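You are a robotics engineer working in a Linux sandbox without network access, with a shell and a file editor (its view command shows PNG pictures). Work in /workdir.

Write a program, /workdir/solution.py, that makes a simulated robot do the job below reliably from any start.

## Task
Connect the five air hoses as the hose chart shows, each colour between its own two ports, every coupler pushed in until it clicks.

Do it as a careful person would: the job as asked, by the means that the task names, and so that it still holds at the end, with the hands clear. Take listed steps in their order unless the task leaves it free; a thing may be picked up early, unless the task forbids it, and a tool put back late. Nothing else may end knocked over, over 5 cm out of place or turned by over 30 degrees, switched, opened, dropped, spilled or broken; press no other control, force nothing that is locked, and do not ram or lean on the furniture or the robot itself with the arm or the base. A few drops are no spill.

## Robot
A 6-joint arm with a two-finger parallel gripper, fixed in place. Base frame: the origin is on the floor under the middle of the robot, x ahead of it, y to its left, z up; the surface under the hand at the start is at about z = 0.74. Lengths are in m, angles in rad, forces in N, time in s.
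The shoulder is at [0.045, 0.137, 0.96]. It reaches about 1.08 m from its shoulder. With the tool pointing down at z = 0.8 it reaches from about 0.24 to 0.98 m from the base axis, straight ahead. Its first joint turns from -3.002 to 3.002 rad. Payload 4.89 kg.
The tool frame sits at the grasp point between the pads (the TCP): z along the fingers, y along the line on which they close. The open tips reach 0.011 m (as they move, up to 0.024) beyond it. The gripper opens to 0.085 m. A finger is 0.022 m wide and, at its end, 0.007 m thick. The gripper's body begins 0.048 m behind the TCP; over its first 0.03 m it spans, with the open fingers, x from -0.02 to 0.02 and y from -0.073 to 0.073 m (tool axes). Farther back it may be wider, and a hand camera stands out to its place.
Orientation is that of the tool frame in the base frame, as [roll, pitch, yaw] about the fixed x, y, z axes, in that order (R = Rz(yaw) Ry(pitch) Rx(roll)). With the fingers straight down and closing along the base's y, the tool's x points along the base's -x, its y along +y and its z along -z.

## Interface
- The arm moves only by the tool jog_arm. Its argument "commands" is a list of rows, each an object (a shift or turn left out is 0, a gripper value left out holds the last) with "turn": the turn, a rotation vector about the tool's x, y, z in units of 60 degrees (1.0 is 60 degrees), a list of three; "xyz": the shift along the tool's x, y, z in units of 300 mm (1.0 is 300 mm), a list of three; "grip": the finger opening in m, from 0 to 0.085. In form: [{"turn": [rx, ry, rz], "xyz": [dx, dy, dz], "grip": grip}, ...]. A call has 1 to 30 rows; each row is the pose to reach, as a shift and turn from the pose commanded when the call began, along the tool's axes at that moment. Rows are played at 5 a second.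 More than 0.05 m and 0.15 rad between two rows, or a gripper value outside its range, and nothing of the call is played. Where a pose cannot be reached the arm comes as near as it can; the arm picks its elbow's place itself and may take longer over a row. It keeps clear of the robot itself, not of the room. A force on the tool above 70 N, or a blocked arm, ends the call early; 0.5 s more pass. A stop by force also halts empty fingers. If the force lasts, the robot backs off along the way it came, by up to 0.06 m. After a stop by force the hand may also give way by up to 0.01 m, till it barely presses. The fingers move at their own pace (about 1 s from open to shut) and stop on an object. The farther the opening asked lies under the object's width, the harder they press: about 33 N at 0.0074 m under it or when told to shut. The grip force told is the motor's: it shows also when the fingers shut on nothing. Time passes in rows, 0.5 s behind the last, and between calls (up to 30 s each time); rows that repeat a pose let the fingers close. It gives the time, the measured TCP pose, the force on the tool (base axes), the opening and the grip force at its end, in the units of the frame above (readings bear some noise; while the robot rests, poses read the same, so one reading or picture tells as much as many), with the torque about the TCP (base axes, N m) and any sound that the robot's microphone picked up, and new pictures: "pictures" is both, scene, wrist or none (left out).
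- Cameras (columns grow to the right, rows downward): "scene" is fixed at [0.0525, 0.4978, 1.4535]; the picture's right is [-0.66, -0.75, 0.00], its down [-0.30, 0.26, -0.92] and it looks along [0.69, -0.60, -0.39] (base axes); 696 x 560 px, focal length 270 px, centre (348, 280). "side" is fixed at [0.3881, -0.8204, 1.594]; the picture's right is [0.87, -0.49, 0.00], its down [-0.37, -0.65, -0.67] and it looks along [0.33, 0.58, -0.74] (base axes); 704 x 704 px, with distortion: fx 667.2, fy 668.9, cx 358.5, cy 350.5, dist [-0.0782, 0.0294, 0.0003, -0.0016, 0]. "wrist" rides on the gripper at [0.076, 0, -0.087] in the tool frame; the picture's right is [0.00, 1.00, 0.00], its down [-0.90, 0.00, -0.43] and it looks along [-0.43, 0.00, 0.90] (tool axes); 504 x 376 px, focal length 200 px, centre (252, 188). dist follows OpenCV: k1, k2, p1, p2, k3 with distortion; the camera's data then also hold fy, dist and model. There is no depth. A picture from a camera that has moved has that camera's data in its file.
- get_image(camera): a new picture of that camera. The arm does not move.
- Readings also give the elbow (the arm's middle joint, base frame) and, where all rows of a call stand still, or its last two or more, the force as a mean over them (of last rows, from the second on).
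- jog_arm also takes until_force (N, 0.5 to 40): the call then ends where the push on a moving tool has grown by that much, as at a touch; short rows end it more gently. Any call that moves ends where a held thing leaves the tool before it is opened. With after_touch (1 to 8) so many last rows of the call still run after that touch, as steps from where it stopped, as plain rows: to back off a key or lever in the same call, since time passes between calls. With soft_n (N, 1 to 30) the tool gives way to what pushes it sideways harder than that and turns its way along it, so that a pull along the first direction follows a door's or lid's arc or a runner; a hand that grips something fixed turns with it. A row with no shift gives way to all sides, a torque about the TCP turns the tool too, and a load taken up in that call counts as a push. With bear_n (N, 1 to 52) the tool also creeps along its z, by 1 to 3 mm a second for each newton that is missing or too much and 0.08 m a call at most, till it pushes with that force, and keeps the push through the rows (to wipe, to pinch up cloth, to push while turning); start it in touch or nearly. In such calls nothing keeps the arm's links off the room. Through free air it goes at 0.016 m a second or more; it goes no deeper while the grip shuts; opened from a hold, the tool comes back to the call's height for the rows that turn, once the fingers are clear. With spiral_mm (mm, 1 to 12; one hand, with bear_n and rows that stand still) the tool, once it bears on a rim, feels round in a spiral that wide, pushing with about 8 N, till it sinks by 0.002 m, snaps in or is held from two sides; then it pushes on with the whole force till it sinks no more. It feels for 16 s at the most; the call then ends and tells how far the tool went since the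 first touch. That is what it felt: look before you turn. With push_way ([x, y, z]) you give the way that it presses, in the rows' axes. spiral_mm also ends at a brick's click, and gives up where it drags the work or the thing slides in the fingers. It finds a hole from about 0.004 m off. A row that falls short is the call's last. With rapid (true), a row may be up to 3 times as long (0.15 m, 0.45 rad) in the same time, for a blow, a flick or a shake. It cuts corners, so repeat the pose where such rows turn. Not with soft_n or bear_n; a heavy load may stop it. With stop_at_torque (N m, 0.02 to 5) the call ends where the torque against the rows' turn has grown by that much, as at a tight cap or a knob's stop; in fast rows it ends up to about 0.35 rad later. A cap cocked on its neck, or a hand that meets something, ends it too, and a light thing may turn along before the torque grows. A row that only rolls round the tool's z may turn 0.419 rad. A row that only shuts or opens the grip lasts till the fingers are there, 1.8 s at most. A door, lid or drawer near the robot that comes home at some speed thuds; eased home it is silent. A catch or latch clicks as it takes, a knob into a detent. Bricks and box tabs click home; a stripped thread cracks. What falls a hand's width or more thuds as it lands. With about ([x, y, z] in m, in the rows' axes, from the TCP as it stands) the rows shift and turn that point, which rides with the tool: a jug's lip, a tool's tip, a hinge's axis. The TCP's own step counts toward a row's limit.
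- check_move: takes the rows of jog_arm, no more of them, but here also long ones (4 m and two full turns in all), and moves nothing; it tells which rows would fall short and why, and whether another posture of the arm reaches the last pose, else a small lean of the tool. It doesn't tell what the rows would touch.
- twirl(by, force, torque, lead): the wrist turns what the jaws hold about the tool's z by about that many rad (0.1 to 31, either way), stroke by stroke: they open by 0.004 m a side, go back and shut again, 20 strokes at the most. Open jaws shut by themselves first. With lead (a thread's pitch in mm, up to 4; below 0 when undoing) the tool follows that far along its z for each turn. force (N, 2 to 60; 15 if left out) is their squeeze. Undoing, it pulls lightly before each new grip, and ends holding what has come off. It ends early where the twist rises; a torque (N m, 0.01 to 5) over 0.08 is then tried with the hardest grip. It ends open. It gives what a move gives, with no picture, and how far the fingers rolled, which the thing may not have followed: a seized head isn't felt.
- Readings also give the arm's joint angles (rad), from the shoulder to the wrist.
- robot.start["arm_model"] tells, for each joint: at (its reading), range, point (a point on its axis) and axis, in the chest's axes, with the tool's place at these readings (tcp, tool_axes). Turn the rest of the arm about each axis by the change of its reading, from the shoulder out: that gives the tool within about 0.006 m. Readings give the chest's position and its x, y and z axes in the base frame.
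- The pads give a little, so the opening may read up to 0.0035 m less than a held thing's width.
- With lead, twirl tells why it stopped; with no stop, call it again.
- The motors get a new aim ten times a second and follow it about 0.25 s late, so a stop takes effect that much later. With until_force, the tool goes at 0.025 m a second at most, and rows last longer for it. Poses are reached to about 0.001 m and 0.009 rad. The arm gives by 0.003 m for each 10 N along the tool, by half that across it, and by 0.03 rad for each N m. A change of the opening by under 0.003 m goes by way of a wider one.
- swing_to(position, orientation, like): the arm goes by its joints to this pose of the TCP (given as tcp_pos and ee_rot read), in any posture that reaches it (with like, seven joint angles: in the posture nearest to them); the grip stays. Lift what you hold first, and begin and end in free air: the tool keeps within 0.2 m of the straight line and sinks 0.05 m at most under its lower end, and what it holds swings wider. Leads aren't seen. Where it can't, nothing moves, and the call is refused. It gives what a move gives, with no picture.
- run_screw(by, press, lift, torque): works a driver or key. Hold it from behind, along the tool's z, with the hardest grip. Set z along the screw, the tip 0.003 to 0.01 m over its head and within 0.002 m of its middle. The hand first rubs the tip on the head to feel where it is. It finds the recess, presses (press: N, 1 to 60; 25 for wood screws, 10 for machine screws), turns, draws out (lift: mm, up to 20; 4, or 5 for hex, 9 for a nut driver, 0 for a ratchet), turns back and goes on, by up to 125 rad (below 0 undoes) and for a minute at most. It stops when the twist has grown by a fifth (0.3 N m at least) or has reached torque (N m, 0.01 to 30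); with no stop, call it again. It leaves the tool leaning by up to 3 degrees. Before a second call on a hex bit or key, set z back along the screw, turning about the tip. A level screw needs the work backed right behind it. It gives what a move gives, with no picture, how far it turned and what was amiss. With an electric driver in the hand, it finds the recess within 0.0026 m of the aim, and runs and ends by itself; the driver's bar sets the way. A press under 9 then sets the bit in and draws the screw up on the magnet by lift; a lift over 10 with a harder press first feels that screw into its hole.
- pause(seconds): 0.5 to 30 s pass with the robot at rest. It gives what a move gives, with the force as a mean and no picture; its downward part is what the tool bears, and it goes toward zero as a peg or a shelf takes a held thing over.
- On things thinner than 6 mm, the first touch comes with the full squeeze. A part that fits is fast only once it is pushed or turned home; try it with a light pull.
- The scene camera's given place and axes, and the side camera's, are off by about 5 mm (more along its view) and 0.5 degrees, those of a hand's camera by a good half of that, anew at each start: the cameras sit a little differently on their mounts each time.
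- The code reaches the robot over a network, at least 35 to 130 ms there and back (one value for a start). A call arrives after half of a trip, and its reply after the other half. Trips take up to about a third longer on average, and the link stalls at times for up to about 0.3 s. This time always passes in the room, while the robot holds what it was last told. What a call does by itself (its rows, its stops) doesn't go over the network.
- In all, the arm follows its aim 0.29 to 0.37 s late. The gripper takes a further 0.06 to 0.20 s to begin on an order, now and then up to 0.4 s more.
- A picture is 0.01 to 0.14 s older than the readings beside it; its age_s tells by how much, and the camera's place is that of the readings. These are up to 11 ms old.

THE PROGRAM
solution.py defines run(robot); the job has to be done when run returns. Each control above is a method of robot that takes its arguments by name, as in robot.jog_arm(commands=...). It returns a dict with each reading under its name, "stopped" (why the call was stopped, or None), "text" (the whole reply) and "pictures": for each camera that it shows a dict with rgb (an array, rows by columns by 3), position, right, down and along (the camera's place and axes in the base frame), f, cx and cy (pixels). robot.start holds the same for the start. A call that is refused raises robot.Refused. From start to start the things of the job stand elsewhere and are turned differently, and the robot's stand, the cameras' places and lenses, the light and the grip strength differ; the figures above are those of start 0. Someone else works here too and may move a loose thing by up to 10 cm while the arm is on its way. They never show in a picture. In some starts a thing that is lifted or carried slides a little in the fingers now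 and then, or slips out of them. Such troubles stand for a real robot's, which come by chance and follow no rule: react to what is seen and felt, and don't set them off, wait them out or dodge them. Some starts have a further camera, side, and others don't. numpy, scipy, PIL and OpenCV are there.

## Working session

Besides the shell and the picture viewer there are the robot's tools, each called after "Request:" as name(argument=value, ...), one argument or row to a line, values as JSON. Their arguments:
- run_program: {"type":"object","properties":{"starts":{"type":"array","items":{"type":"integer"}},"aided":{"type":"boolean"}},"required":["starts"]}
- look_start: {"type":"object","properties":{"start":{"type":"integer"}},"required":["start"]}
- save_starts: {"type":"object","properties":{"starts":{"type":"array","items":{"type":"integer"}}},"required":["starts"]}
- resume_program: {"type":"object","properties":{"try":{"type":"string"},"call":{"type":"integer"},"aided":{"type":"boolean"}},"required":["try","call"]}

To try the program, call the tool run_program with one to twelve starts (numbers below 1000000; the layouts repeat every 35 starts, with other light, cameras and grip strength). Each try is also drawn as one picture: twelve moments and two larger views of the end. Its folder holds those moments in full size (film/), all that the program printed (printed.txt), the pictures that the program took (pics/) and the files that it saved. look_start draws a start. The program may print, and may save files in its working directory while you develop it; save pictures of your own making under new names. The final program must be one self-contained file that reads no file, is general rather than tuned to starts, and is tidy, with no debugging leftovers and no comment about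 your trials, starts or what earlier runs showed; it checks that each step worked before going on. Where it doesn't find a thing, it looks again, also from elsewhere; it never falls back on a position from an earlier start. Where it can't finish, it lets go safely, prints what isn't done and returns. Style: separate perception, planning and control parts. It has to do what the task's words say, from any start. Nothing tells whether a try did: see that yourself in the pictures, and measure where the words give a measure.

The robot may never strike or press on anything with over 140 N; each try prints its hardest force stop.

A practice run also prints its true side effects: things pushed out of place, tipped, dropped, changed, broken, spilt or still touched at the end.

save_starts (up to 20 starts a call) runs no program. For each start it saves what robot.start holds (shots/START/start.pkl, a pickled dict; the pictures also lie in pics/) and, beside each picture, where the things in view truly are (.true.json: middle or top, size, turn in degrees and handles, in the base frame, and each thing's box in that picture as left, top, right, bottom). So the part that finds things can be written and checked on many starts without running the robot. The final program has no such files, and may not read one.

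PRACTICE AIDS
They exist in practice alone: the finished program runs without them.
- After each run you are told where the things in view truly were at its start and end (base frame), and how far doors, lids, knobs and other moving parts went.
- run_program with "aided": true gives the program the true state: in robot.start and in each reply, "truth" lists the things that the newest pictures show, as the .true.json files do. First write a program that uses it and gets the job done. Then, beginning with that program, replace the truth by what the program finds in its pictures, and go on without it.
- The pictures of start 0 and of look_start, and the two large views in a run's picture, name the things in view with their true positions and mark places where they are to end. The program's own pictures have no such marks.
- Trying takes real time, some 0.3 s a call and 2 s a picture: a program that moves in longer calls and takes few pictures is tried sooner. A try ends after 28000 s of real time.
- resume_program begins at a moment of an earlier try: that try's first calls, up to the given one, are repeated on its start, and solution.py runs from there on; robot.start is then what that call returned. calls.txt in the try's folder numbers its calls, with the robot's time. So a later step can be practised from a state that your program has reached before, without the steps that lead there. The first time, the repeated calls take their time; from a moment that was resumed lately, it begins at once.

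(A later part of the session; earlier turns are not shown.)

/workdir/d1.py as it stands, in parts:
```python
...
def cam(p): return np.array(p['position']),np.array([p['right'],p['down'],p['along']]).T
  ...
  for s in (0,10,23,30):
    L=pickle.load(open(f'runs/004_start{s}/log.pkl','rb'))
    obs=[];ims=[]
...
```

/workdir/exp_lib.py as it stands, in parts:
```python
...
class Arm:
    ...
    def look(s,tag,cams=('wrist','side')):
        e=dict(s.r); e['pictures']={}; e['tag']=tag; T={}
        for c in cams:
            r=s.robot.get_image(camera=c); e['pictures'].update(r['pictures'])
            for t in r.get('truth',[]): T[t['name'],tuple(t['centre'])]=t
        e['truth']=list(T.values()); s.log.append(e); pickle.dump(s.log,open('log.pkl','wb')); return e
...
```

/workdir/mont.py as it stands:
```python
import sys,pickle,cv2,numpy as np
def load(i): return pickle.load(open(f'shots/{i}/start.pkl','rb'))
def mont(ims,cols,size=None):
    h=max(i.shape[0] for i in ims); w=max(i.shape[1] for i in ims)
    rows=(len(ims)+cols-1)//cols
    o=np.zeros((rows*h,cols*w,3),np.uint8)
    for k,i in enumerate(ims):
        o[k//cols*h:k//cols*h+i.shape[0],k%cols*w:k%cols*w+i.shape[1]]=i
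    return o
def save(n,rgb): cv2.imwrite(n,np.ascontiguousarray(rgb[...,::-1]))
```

```bash
cd /workdir; sed -e "s/{\"joints allow.*\]/ /" -e 's/ee_rot[^|]*|//' runs/005_start0/printed.txt | cut -c1-200 | head -22; cat > show.py <<'E'
from mont import *
import sys
L=pickle.load(open(sys.argv[1]+'/log.pkl','rb'))
sel=[int(a) for a in sys.argv[2:]] or range(len(L))
ims=[]
for k in sel:
    e=L[k]
    for c,p in e['pictures'].items():
        im=p['rgb'].copy()
        if c=='side': im=im[150:600,150:654][:376+74]
        im=np.ascontiguousarray(im[:450]); cv2.putText(im,f"{k} {e['tag']}",(5,20),0,.7,(255,0,255),2); ims.append(im)
save('v/a.png',mont(ims,4))
E
python3 show.py runs/005_start0
```

```text
{'name': 'blue coupler', 'centre': [0.646, 0.031, 0.747], 'size': [0.015, 0.015, 0.039], 'yaw': -174.0, 'tilt': 90, 'foot_top_z': [0.74, 0.755]} {'name': 'blue hose', 'centre': [0.662, -0.122, 0.744],
t: 9.3 | tcp_pos: [0.6478, 0.0174, 0.7658] |  wrist_force: [-0.5, 0.0, 0.3] | wrist_torque: [0.0, -0.02, -0.01] | opening: 0.0362 | grasp_force: 0.0 |   } None
t: 11.5 | tcp_pos: [0.6476, 0.0175, 0.7657] |  wrist_force: [0.2, 0.5, 0.2] | mean force: [-0.14, -0.04, 0.47] | wrist_torque: [0.02, 0.04, 0.04] | opening: 0.0149 | grasp_force: 32.8 |  {'mean force'
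t: 17.8 | tcp_pos: [0.7071, -0.149, 0.8992] |  wrist_force: [0.0, -0.6, -0.2] | wrist_torque: [-0.01, 0.04, 0.01] | opening: 0.0149 | grasp_force: 32.8 |   } None
t: 20.3 | tcp_pos: [0.7075, -0.1499, 0.8338] |  wrist_force: [0.4, -0.1, -0.2] | mean force: [0.05, -0.1, -0.08] | wrist_torque: [-0.01, 0.0, -0.03] | opening: 0.0149 | grasp_force: 32.8 |  {'mean for
t: 21.7 | tcp_pos: [0.7074, -0.15, 0.8317] |  wrist_force: [-0.2, 0.0, 0.5] | wrist_torque: [0.03, 0.01, -0.02] | opening: 0.0149 | grasp_force: 32.5 |   } None
t: 22.9 | tcp_pos: [0.7077, -0.1498, 0.8298] |  wrist_force: [-0.3, -0.4, -1.1] | wrist_torque: [0.0, -0.01, 0.0] | opening: 0.0149 | grasp_force: 32.3 |   } None
t: 24.1 | tcp_pos: [0.708, -0.1506, 0.8283] |  wrist_force: [-0.1, 0.1, 0.4] | wrist_torque: [0.01, 0.05, 0.0] | opening: 0.0149 | grasp_force: 32.9 |   } None
t: 25.2 | tcp_pos: [0.7079, -0.1505, 0.8271] |  wrist_force: [-2.0, -2.4, 2.1] | wrist_torque: [-0.06, 0.01, 0.01] | opening: 0.0149 | grasp_force: 33.3 |   } None
t: 26.4 | tcp_pos: [0.708, -0.1506, 0.826] |  wrist_force: [-2.4, -2.6, 4.0] | wrist_torque: [-0.06, 0.01, -0.05] | opening: 0.0149 | grasp_force: 33.2 |   } None
t: 27.6 | tcp_pos: [0.708, -0.1505, 0.8245] |  wrist_force: [-1.4, -1.5, 4.5] | wrist_torque: [-0.08, -0.02, -0.09] | opening: 0.0149 | grasp_force: 32.4 |   } None
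t: 28.8 | tcp_pos: [0.7077, -0.1504, 0.8233] |  wrist_force: [-2.5, -1.8, 7.2] | wrist_torque: [-0.05, -0.03, -0.02] | opening: 0.0149 | grasp_force: 33.0 |   } None
t: 29.9 | tcp_pos: [0.7075, -0.1505, 0.8223] |  wrist_force: [-2.1, -0.9, 9.0] | wrist_torque: [-0.03, -0.11, 0.03] | opening: 0.0149 | grasp_force: 32.6 |   } None
t: 31.1 | tcp_pos: [0.7077, -0.1506, 0.8216] |  wrist_force: [-2.0, -1.2, 12.9] | wrist_torque: [-0.03, -0.09, -0.01] | opening: 0.0149 | grasp_force: 33.0 |   } None
t: 32.3 | tcp_pos: [0.7076, -0.1504, 0.8182] |  wrist_force: [-2.5, -2.1, 8.6] | wrist_torque: [-0.02, -0.12, -0.05] | opening: 0.0149 | grasp_force: 33.3 |   , 'heard': 'snap'} None
t: 33.4 | tcp_pos: [0.7076, -0.1504, 0.8175] |  wrist_force: [-3.3, -1.4, 11.9] | wrist_torque: [-0.04, -0.14, -0.01] | opening: 0.0149 | grasp_force: 33.1 |   } None
t: 34.6 | tcp_pos: [0.7075, -0.1504, 0.8174] |  wrist_force: [-3.4, -1.7, 15.3] | wrist_torque: [-0.01, -0.2, 0.0] | opening: 0.0149 | grasp_force: 32.7 |   } None
t: 35.8 | tcp_pos: [0.7074, -0.1503, 0.8173] |  wrist_force: [-3.0, 0.1, 19.0] | wrist_torque: [0.0, -0.26, 0.0] | opening: 0.0149 | grasp_force: 33.1 |   } None
t: 36.9 | tcp_pos: [0.7073, -0.1503, 0.8172] |  wrist_force: [-3.0, 0.4, 24.5] | wrist_torque: [-0.04, -0.29, 0.02] | opening: 0.0149 | grasp_force: 33.0 |   } None
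t: 40.0 | tcp_pos: [0.7073, -0.1503, 0.8172] |  wrist_force: [0.0, 0.4, -0.3] | mean force: [0.08, -0.04, 0.08] | wrist_torque: [0.0, -0.01, -0.01] | opening: 0.0297 | grasp_force: 0.0 |  {'mean force
t: 42.0 | tcp_pos: [0.663, -0.1496, 0.8442] |  wrist_force: [-0.1, 0.1, 0.4] | wrist_torque: [0.0, 0.0, 0.01] | opening: 0.0297 | grasp_force: 0.0 |   } None
[{'name': 'blue hose', 'centre': [0.721, -0.238, 0.841], 'corners': [[0.726, -0.15, 0.828], [0.726, -0.15, 0.828], [0.69, -0.328, 0.773], [0.69, -0.328, 0.773]], 'top_z': 0.882}, {'name': 'blue couple
```

View /workdir/v/a.png

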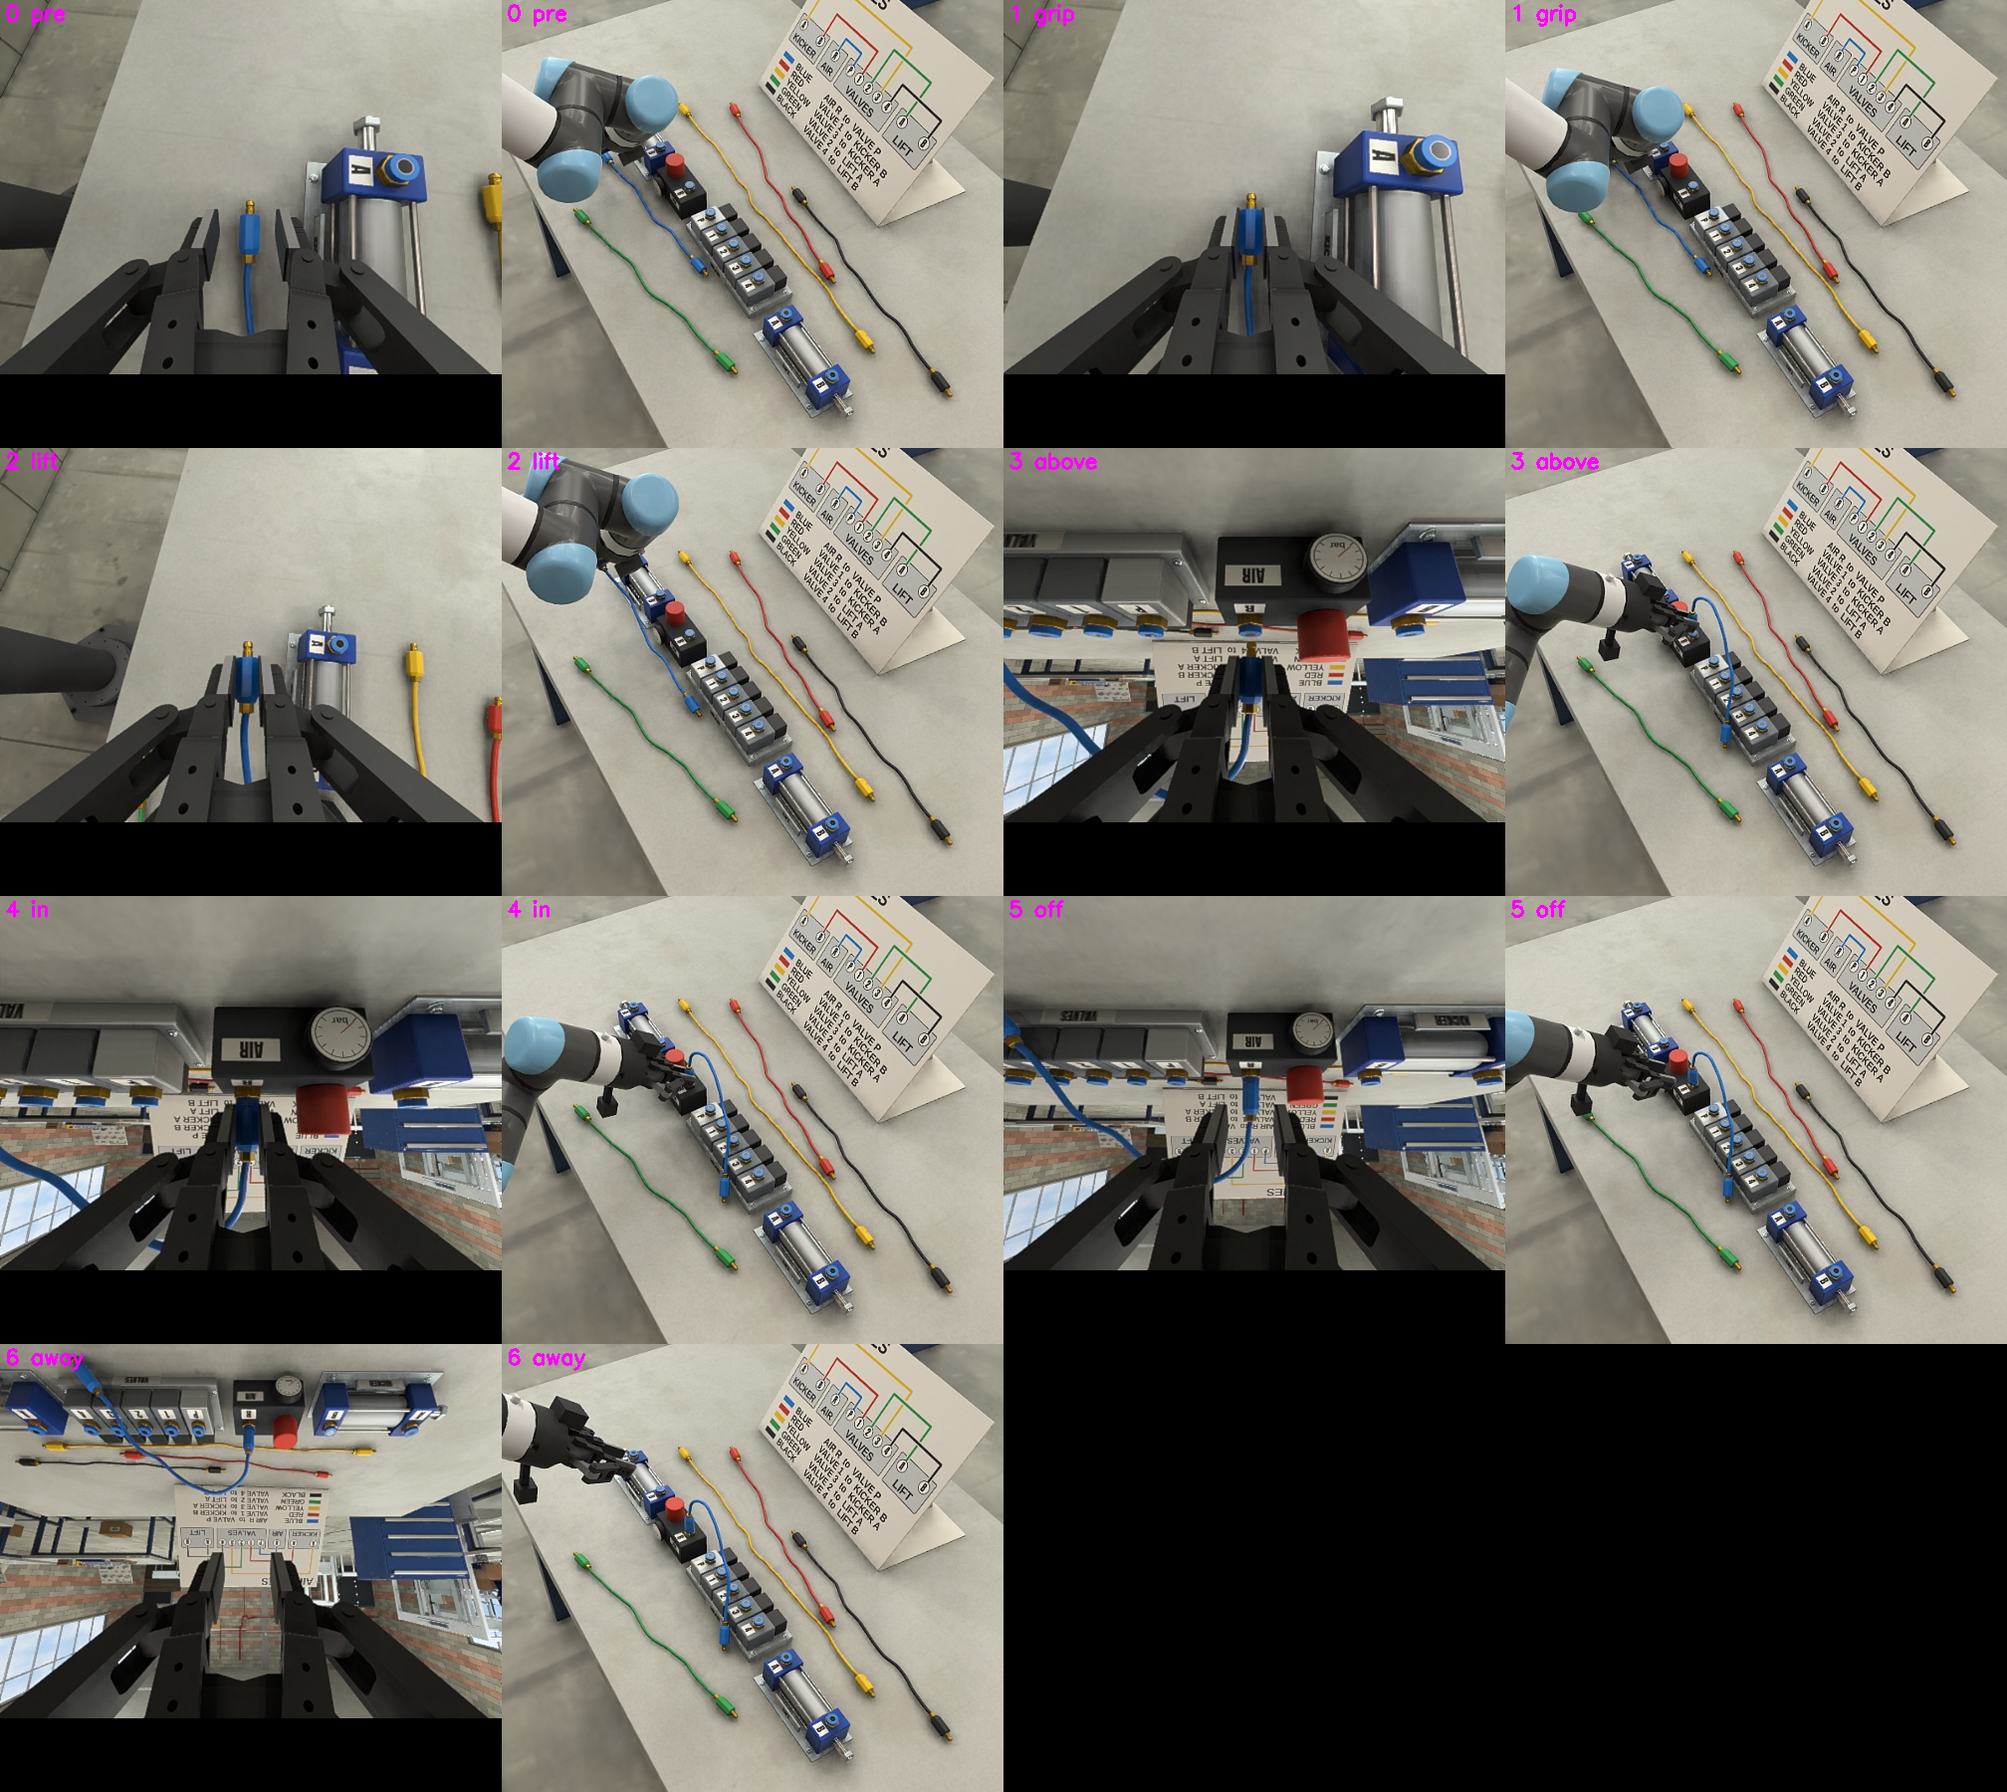

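```bash
cd /workdir
cat > d2.py <<'E'
from d1 import *
L=pickle.load(open('runs/004_start0/log.pkl','rb'))+pickle.load(open('runs/005_start0/log.pkl','rb'))
dt=np.array([2.58,0,3.2])*1e-3; dR=Rot.from_rotvec(np.radians([0,-.11,.04])).as_matrix()
KA=np.array([0.7271,0.0705,0.74])
def proj(k,X):
    p=L[k]['pictures']['wrist']; c,R=cam(p); q=((X-c)@R-dt)@dR; f=p['f']*0.9965
    return f*q[...,0]/q[...,2]+p['cx']-.5,f*q[...,1]/q[...,2]+p['cy']-.5
B=[ # u0,u1,v0,v1,z0,z1 mm
(-14,14,-28,15,4,47),(96,124,-28,15,4,47),(-16,126,-38,26,0,4),
(205,205,0,0,0,0)]
exec(open('boxes.py').read())
ims=[]
for k in (1,2,3,4,5,7,9,10,18):
    im=cv2.resize(L[k]['pictures']['wrist']['rgb'],None,fx=2,fy=2,interpolation=cv2.INTER_CUBIC)
    for b in B:
        C=np.array([[KA[0]+v/1e3,KA[1]-u/1e3,KA[2]+z/1e3] for u in b[:2] for v in b[2:4] for z in b[4:]])
        x,y=proj(k,C)
        for i in range(8):
            for j in (1,2,4):
                if i&j==0 and abs(x[i])<2000 and abs(x[i|j])<2000: cv2.line(im,(int(2*x[i]+1),int(2*y[i]+1)),(int(2*x[i|j]+1),int(2*y[i|j]+1)),(255,0,255),1)
    ims.append(im[130:480] if k not in(18,) else im[:350])
save('v/a.png',mont([ims[i] for i in (0,1,2,3,6,7,8,4)],2))
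E
cat > boxes.py <<'E'
B=[(-14,14,-28,15,4,48),(96,124,-28,15,4,48),(-16,126,-38,26,0,4),(-48,-14,-13,1,19,33),
(491,519,-28,15,4,48),(601,629,-28,15,4,48),(489,631,-38,26,0,4),(629,663,-13,1,19,33),
(145,238,-30,15,0,48),(156,186,-16,14,48,72),(154,188,-42,-30,8,42),
(271,449,-32,15,10,48),(275,445,15,38,10,44),(262,458,-38,40,0,10)]
E
python3 d2.py
```

```text
(no output)
```

View /workdir/v/a.png

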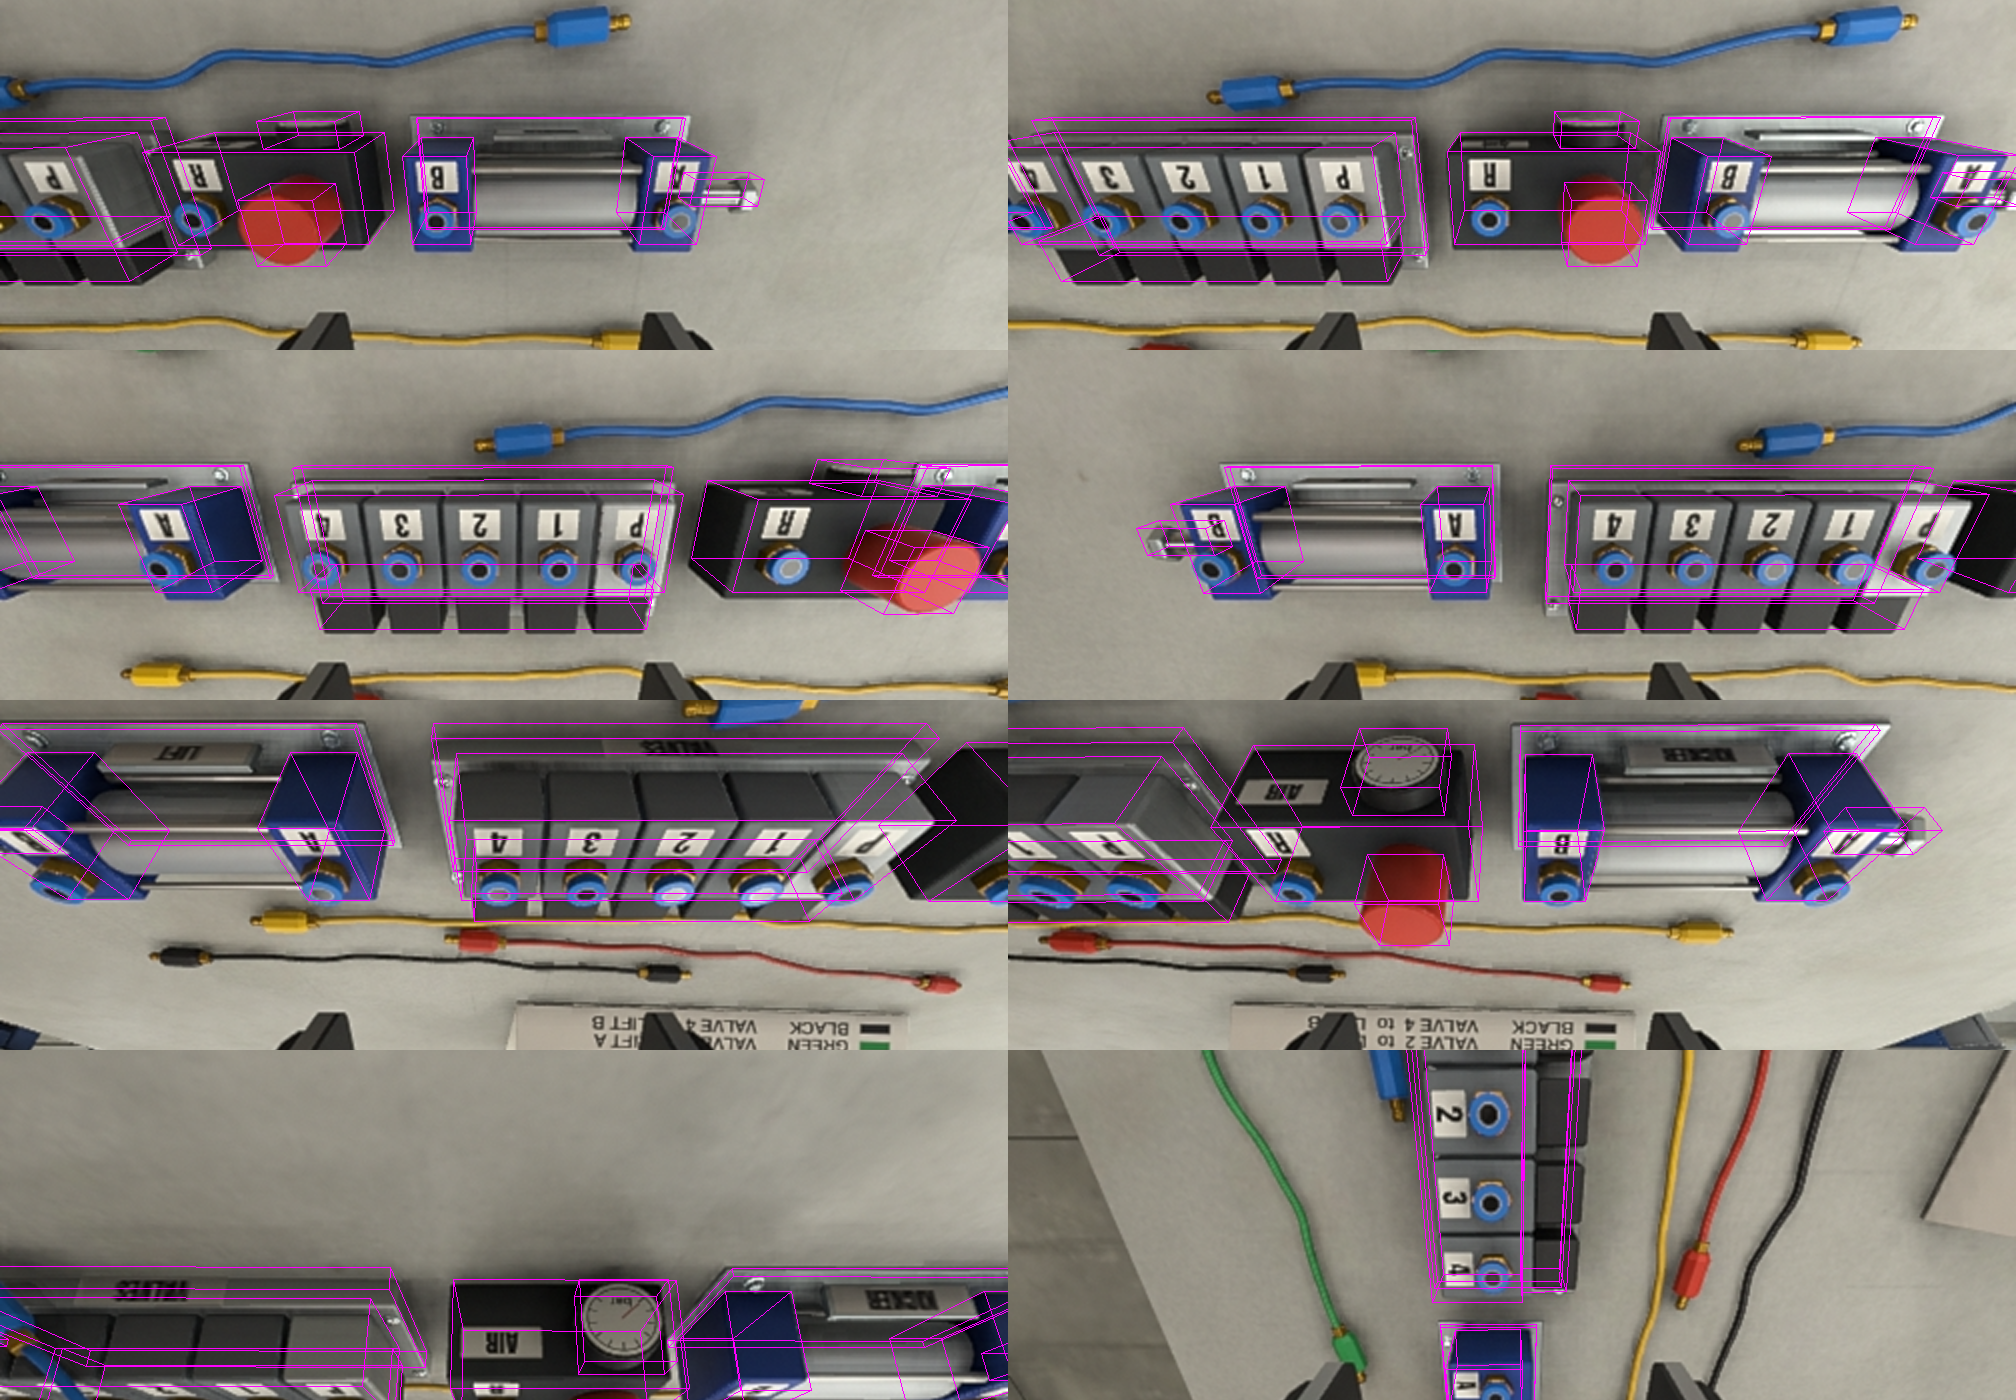

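```bash
cd /workdir
cat > d3.py <<'E'
from d1 import *
for s in (0,10,23,30):
    L=pickle.load(open(f'runs/004_start{s}/log.pkl','rb'))
    p=L[2]['pictures']['wrist']; im=p['rgb'].astype(float)
    w=np.median(im[:200].reshape(-1,3),0); print(s,w)
    for col in ('blue','red','yellow','green','black'):
        v=[]
        for r in L[1:9]:
            p=r['pictures']['wrist']; c,R=cam(p)
            for t in r['truth']:
                if t['name']==col+' coupler':
                    q=(np.array(t['centre'])-c)@R; u,vv=q[:2]/q[2]*p['f']+[p['cx'],p['cy']]
                    if 0<u<503 and 0<vv<215: v.append(p['rgb'][int(vv),int(u)]/w)
        if v: print('  ',col,np.median(v,0).round(2),len(v))
ims=[pickle.load(open(f'runs/004_start{s}/log.pkl','rb'))[k]['pictures']['wrist']['rgb'] for k in (0,2,6) for s in (0,10,23,30)]
save('v/a.png',mont(ims,4))
E
python3 d3.py; python3 -c "
from mont import *
for i in (0,5,17,29):
    m=load(i)['arm_model']; P=np.array(m['point']);A=np.array(m['axis']); n=A[1]
    fl=lambda v:np.linalg.norm(v-n*(v@n))
    print(P[0],fl(P[1]-P[0]),fl(P[3]-P[1]),fl(P[4]-P[3]),(P[5]-P[0])@n,(P[3]-P[0])@n,(P[4]-P[0])@n,fl(P[5]-P[4]),(P[6]-P[5])@A[5],(m['tcp']-P[5])@A[6],m['range'][6])
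"
```

```text
0 [150. 146. 137.]
   blue [0.33 0.71 1.16] 8
   red [1.11 0.34 0.25] 3
   green [0.4  0.97 0.57] 5
   black [0.26 0.26 0.27] 2
10 [136. 132. 127.]
   blue [0.29 0.73 1.29] 6
   red [1.   0.34 0.28] 2
   green [0.34 0.75 0.44] 6
   black [0.38 0.38 0.39] 6
23 [128. 136. 141.]
   blue [0.42 0.79 1.3 ] 8
   red [1.31 0.48 0.41] 3
   yellow [1.29 1.03 0.3 ] 4
   green [0.47 1.07 0.59] 5
   black [0.35 0.35 0.34] 2
30 [129. 127. 131.]
   blue [0.34 0.78 1.32] 8
   red [1.09 0.45 0.38] 2
   yellow [1.19 0.94 0.15] 1
   green [0.36 0.84 0.48] 9
   black [0.4  0.41 0.4 ] 5
[0.06 0.   0.  ] 2.2145862970017622e-05 0.4250307862760823 0.3920187485643843 0.13403624 0.007017450000000001 0.006989630000000005 6.632776317552866e-05 -0.10008042999999991 0.24209892000000002 [-3.05433, 3.05433]
[0.06 0.   0.  ] 1.961092592273383e-05 0.42502720431452773 0.391999463879845 0.13404447999999997 0.007039809999999998 0.007021979999999995 1.4391317091380566e-05 -0.09999119000000002 0.24199044999999997 [-3.05433, 3.05433]
[0.06 0.   0.  ] 4.7358787191220475e-05 0.42504127730149355 0.39197307231637923 0.13402524000000002 0.0070308 0.00700674 1.9398207994109074e-05 -0.10003808000000004 0.24208461999999997 [-3.05433, 3.05433]
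[0.06 0.   0.  ] 2.6583045954056298e-05 0.425019050921855 0.39203711558906207 0.13402284 0.006977800000000002 0.006978580000000012 1.588291078944144e-05 -0.09995842000000002 0.24210986 [-3.05433, 3.05433]
```

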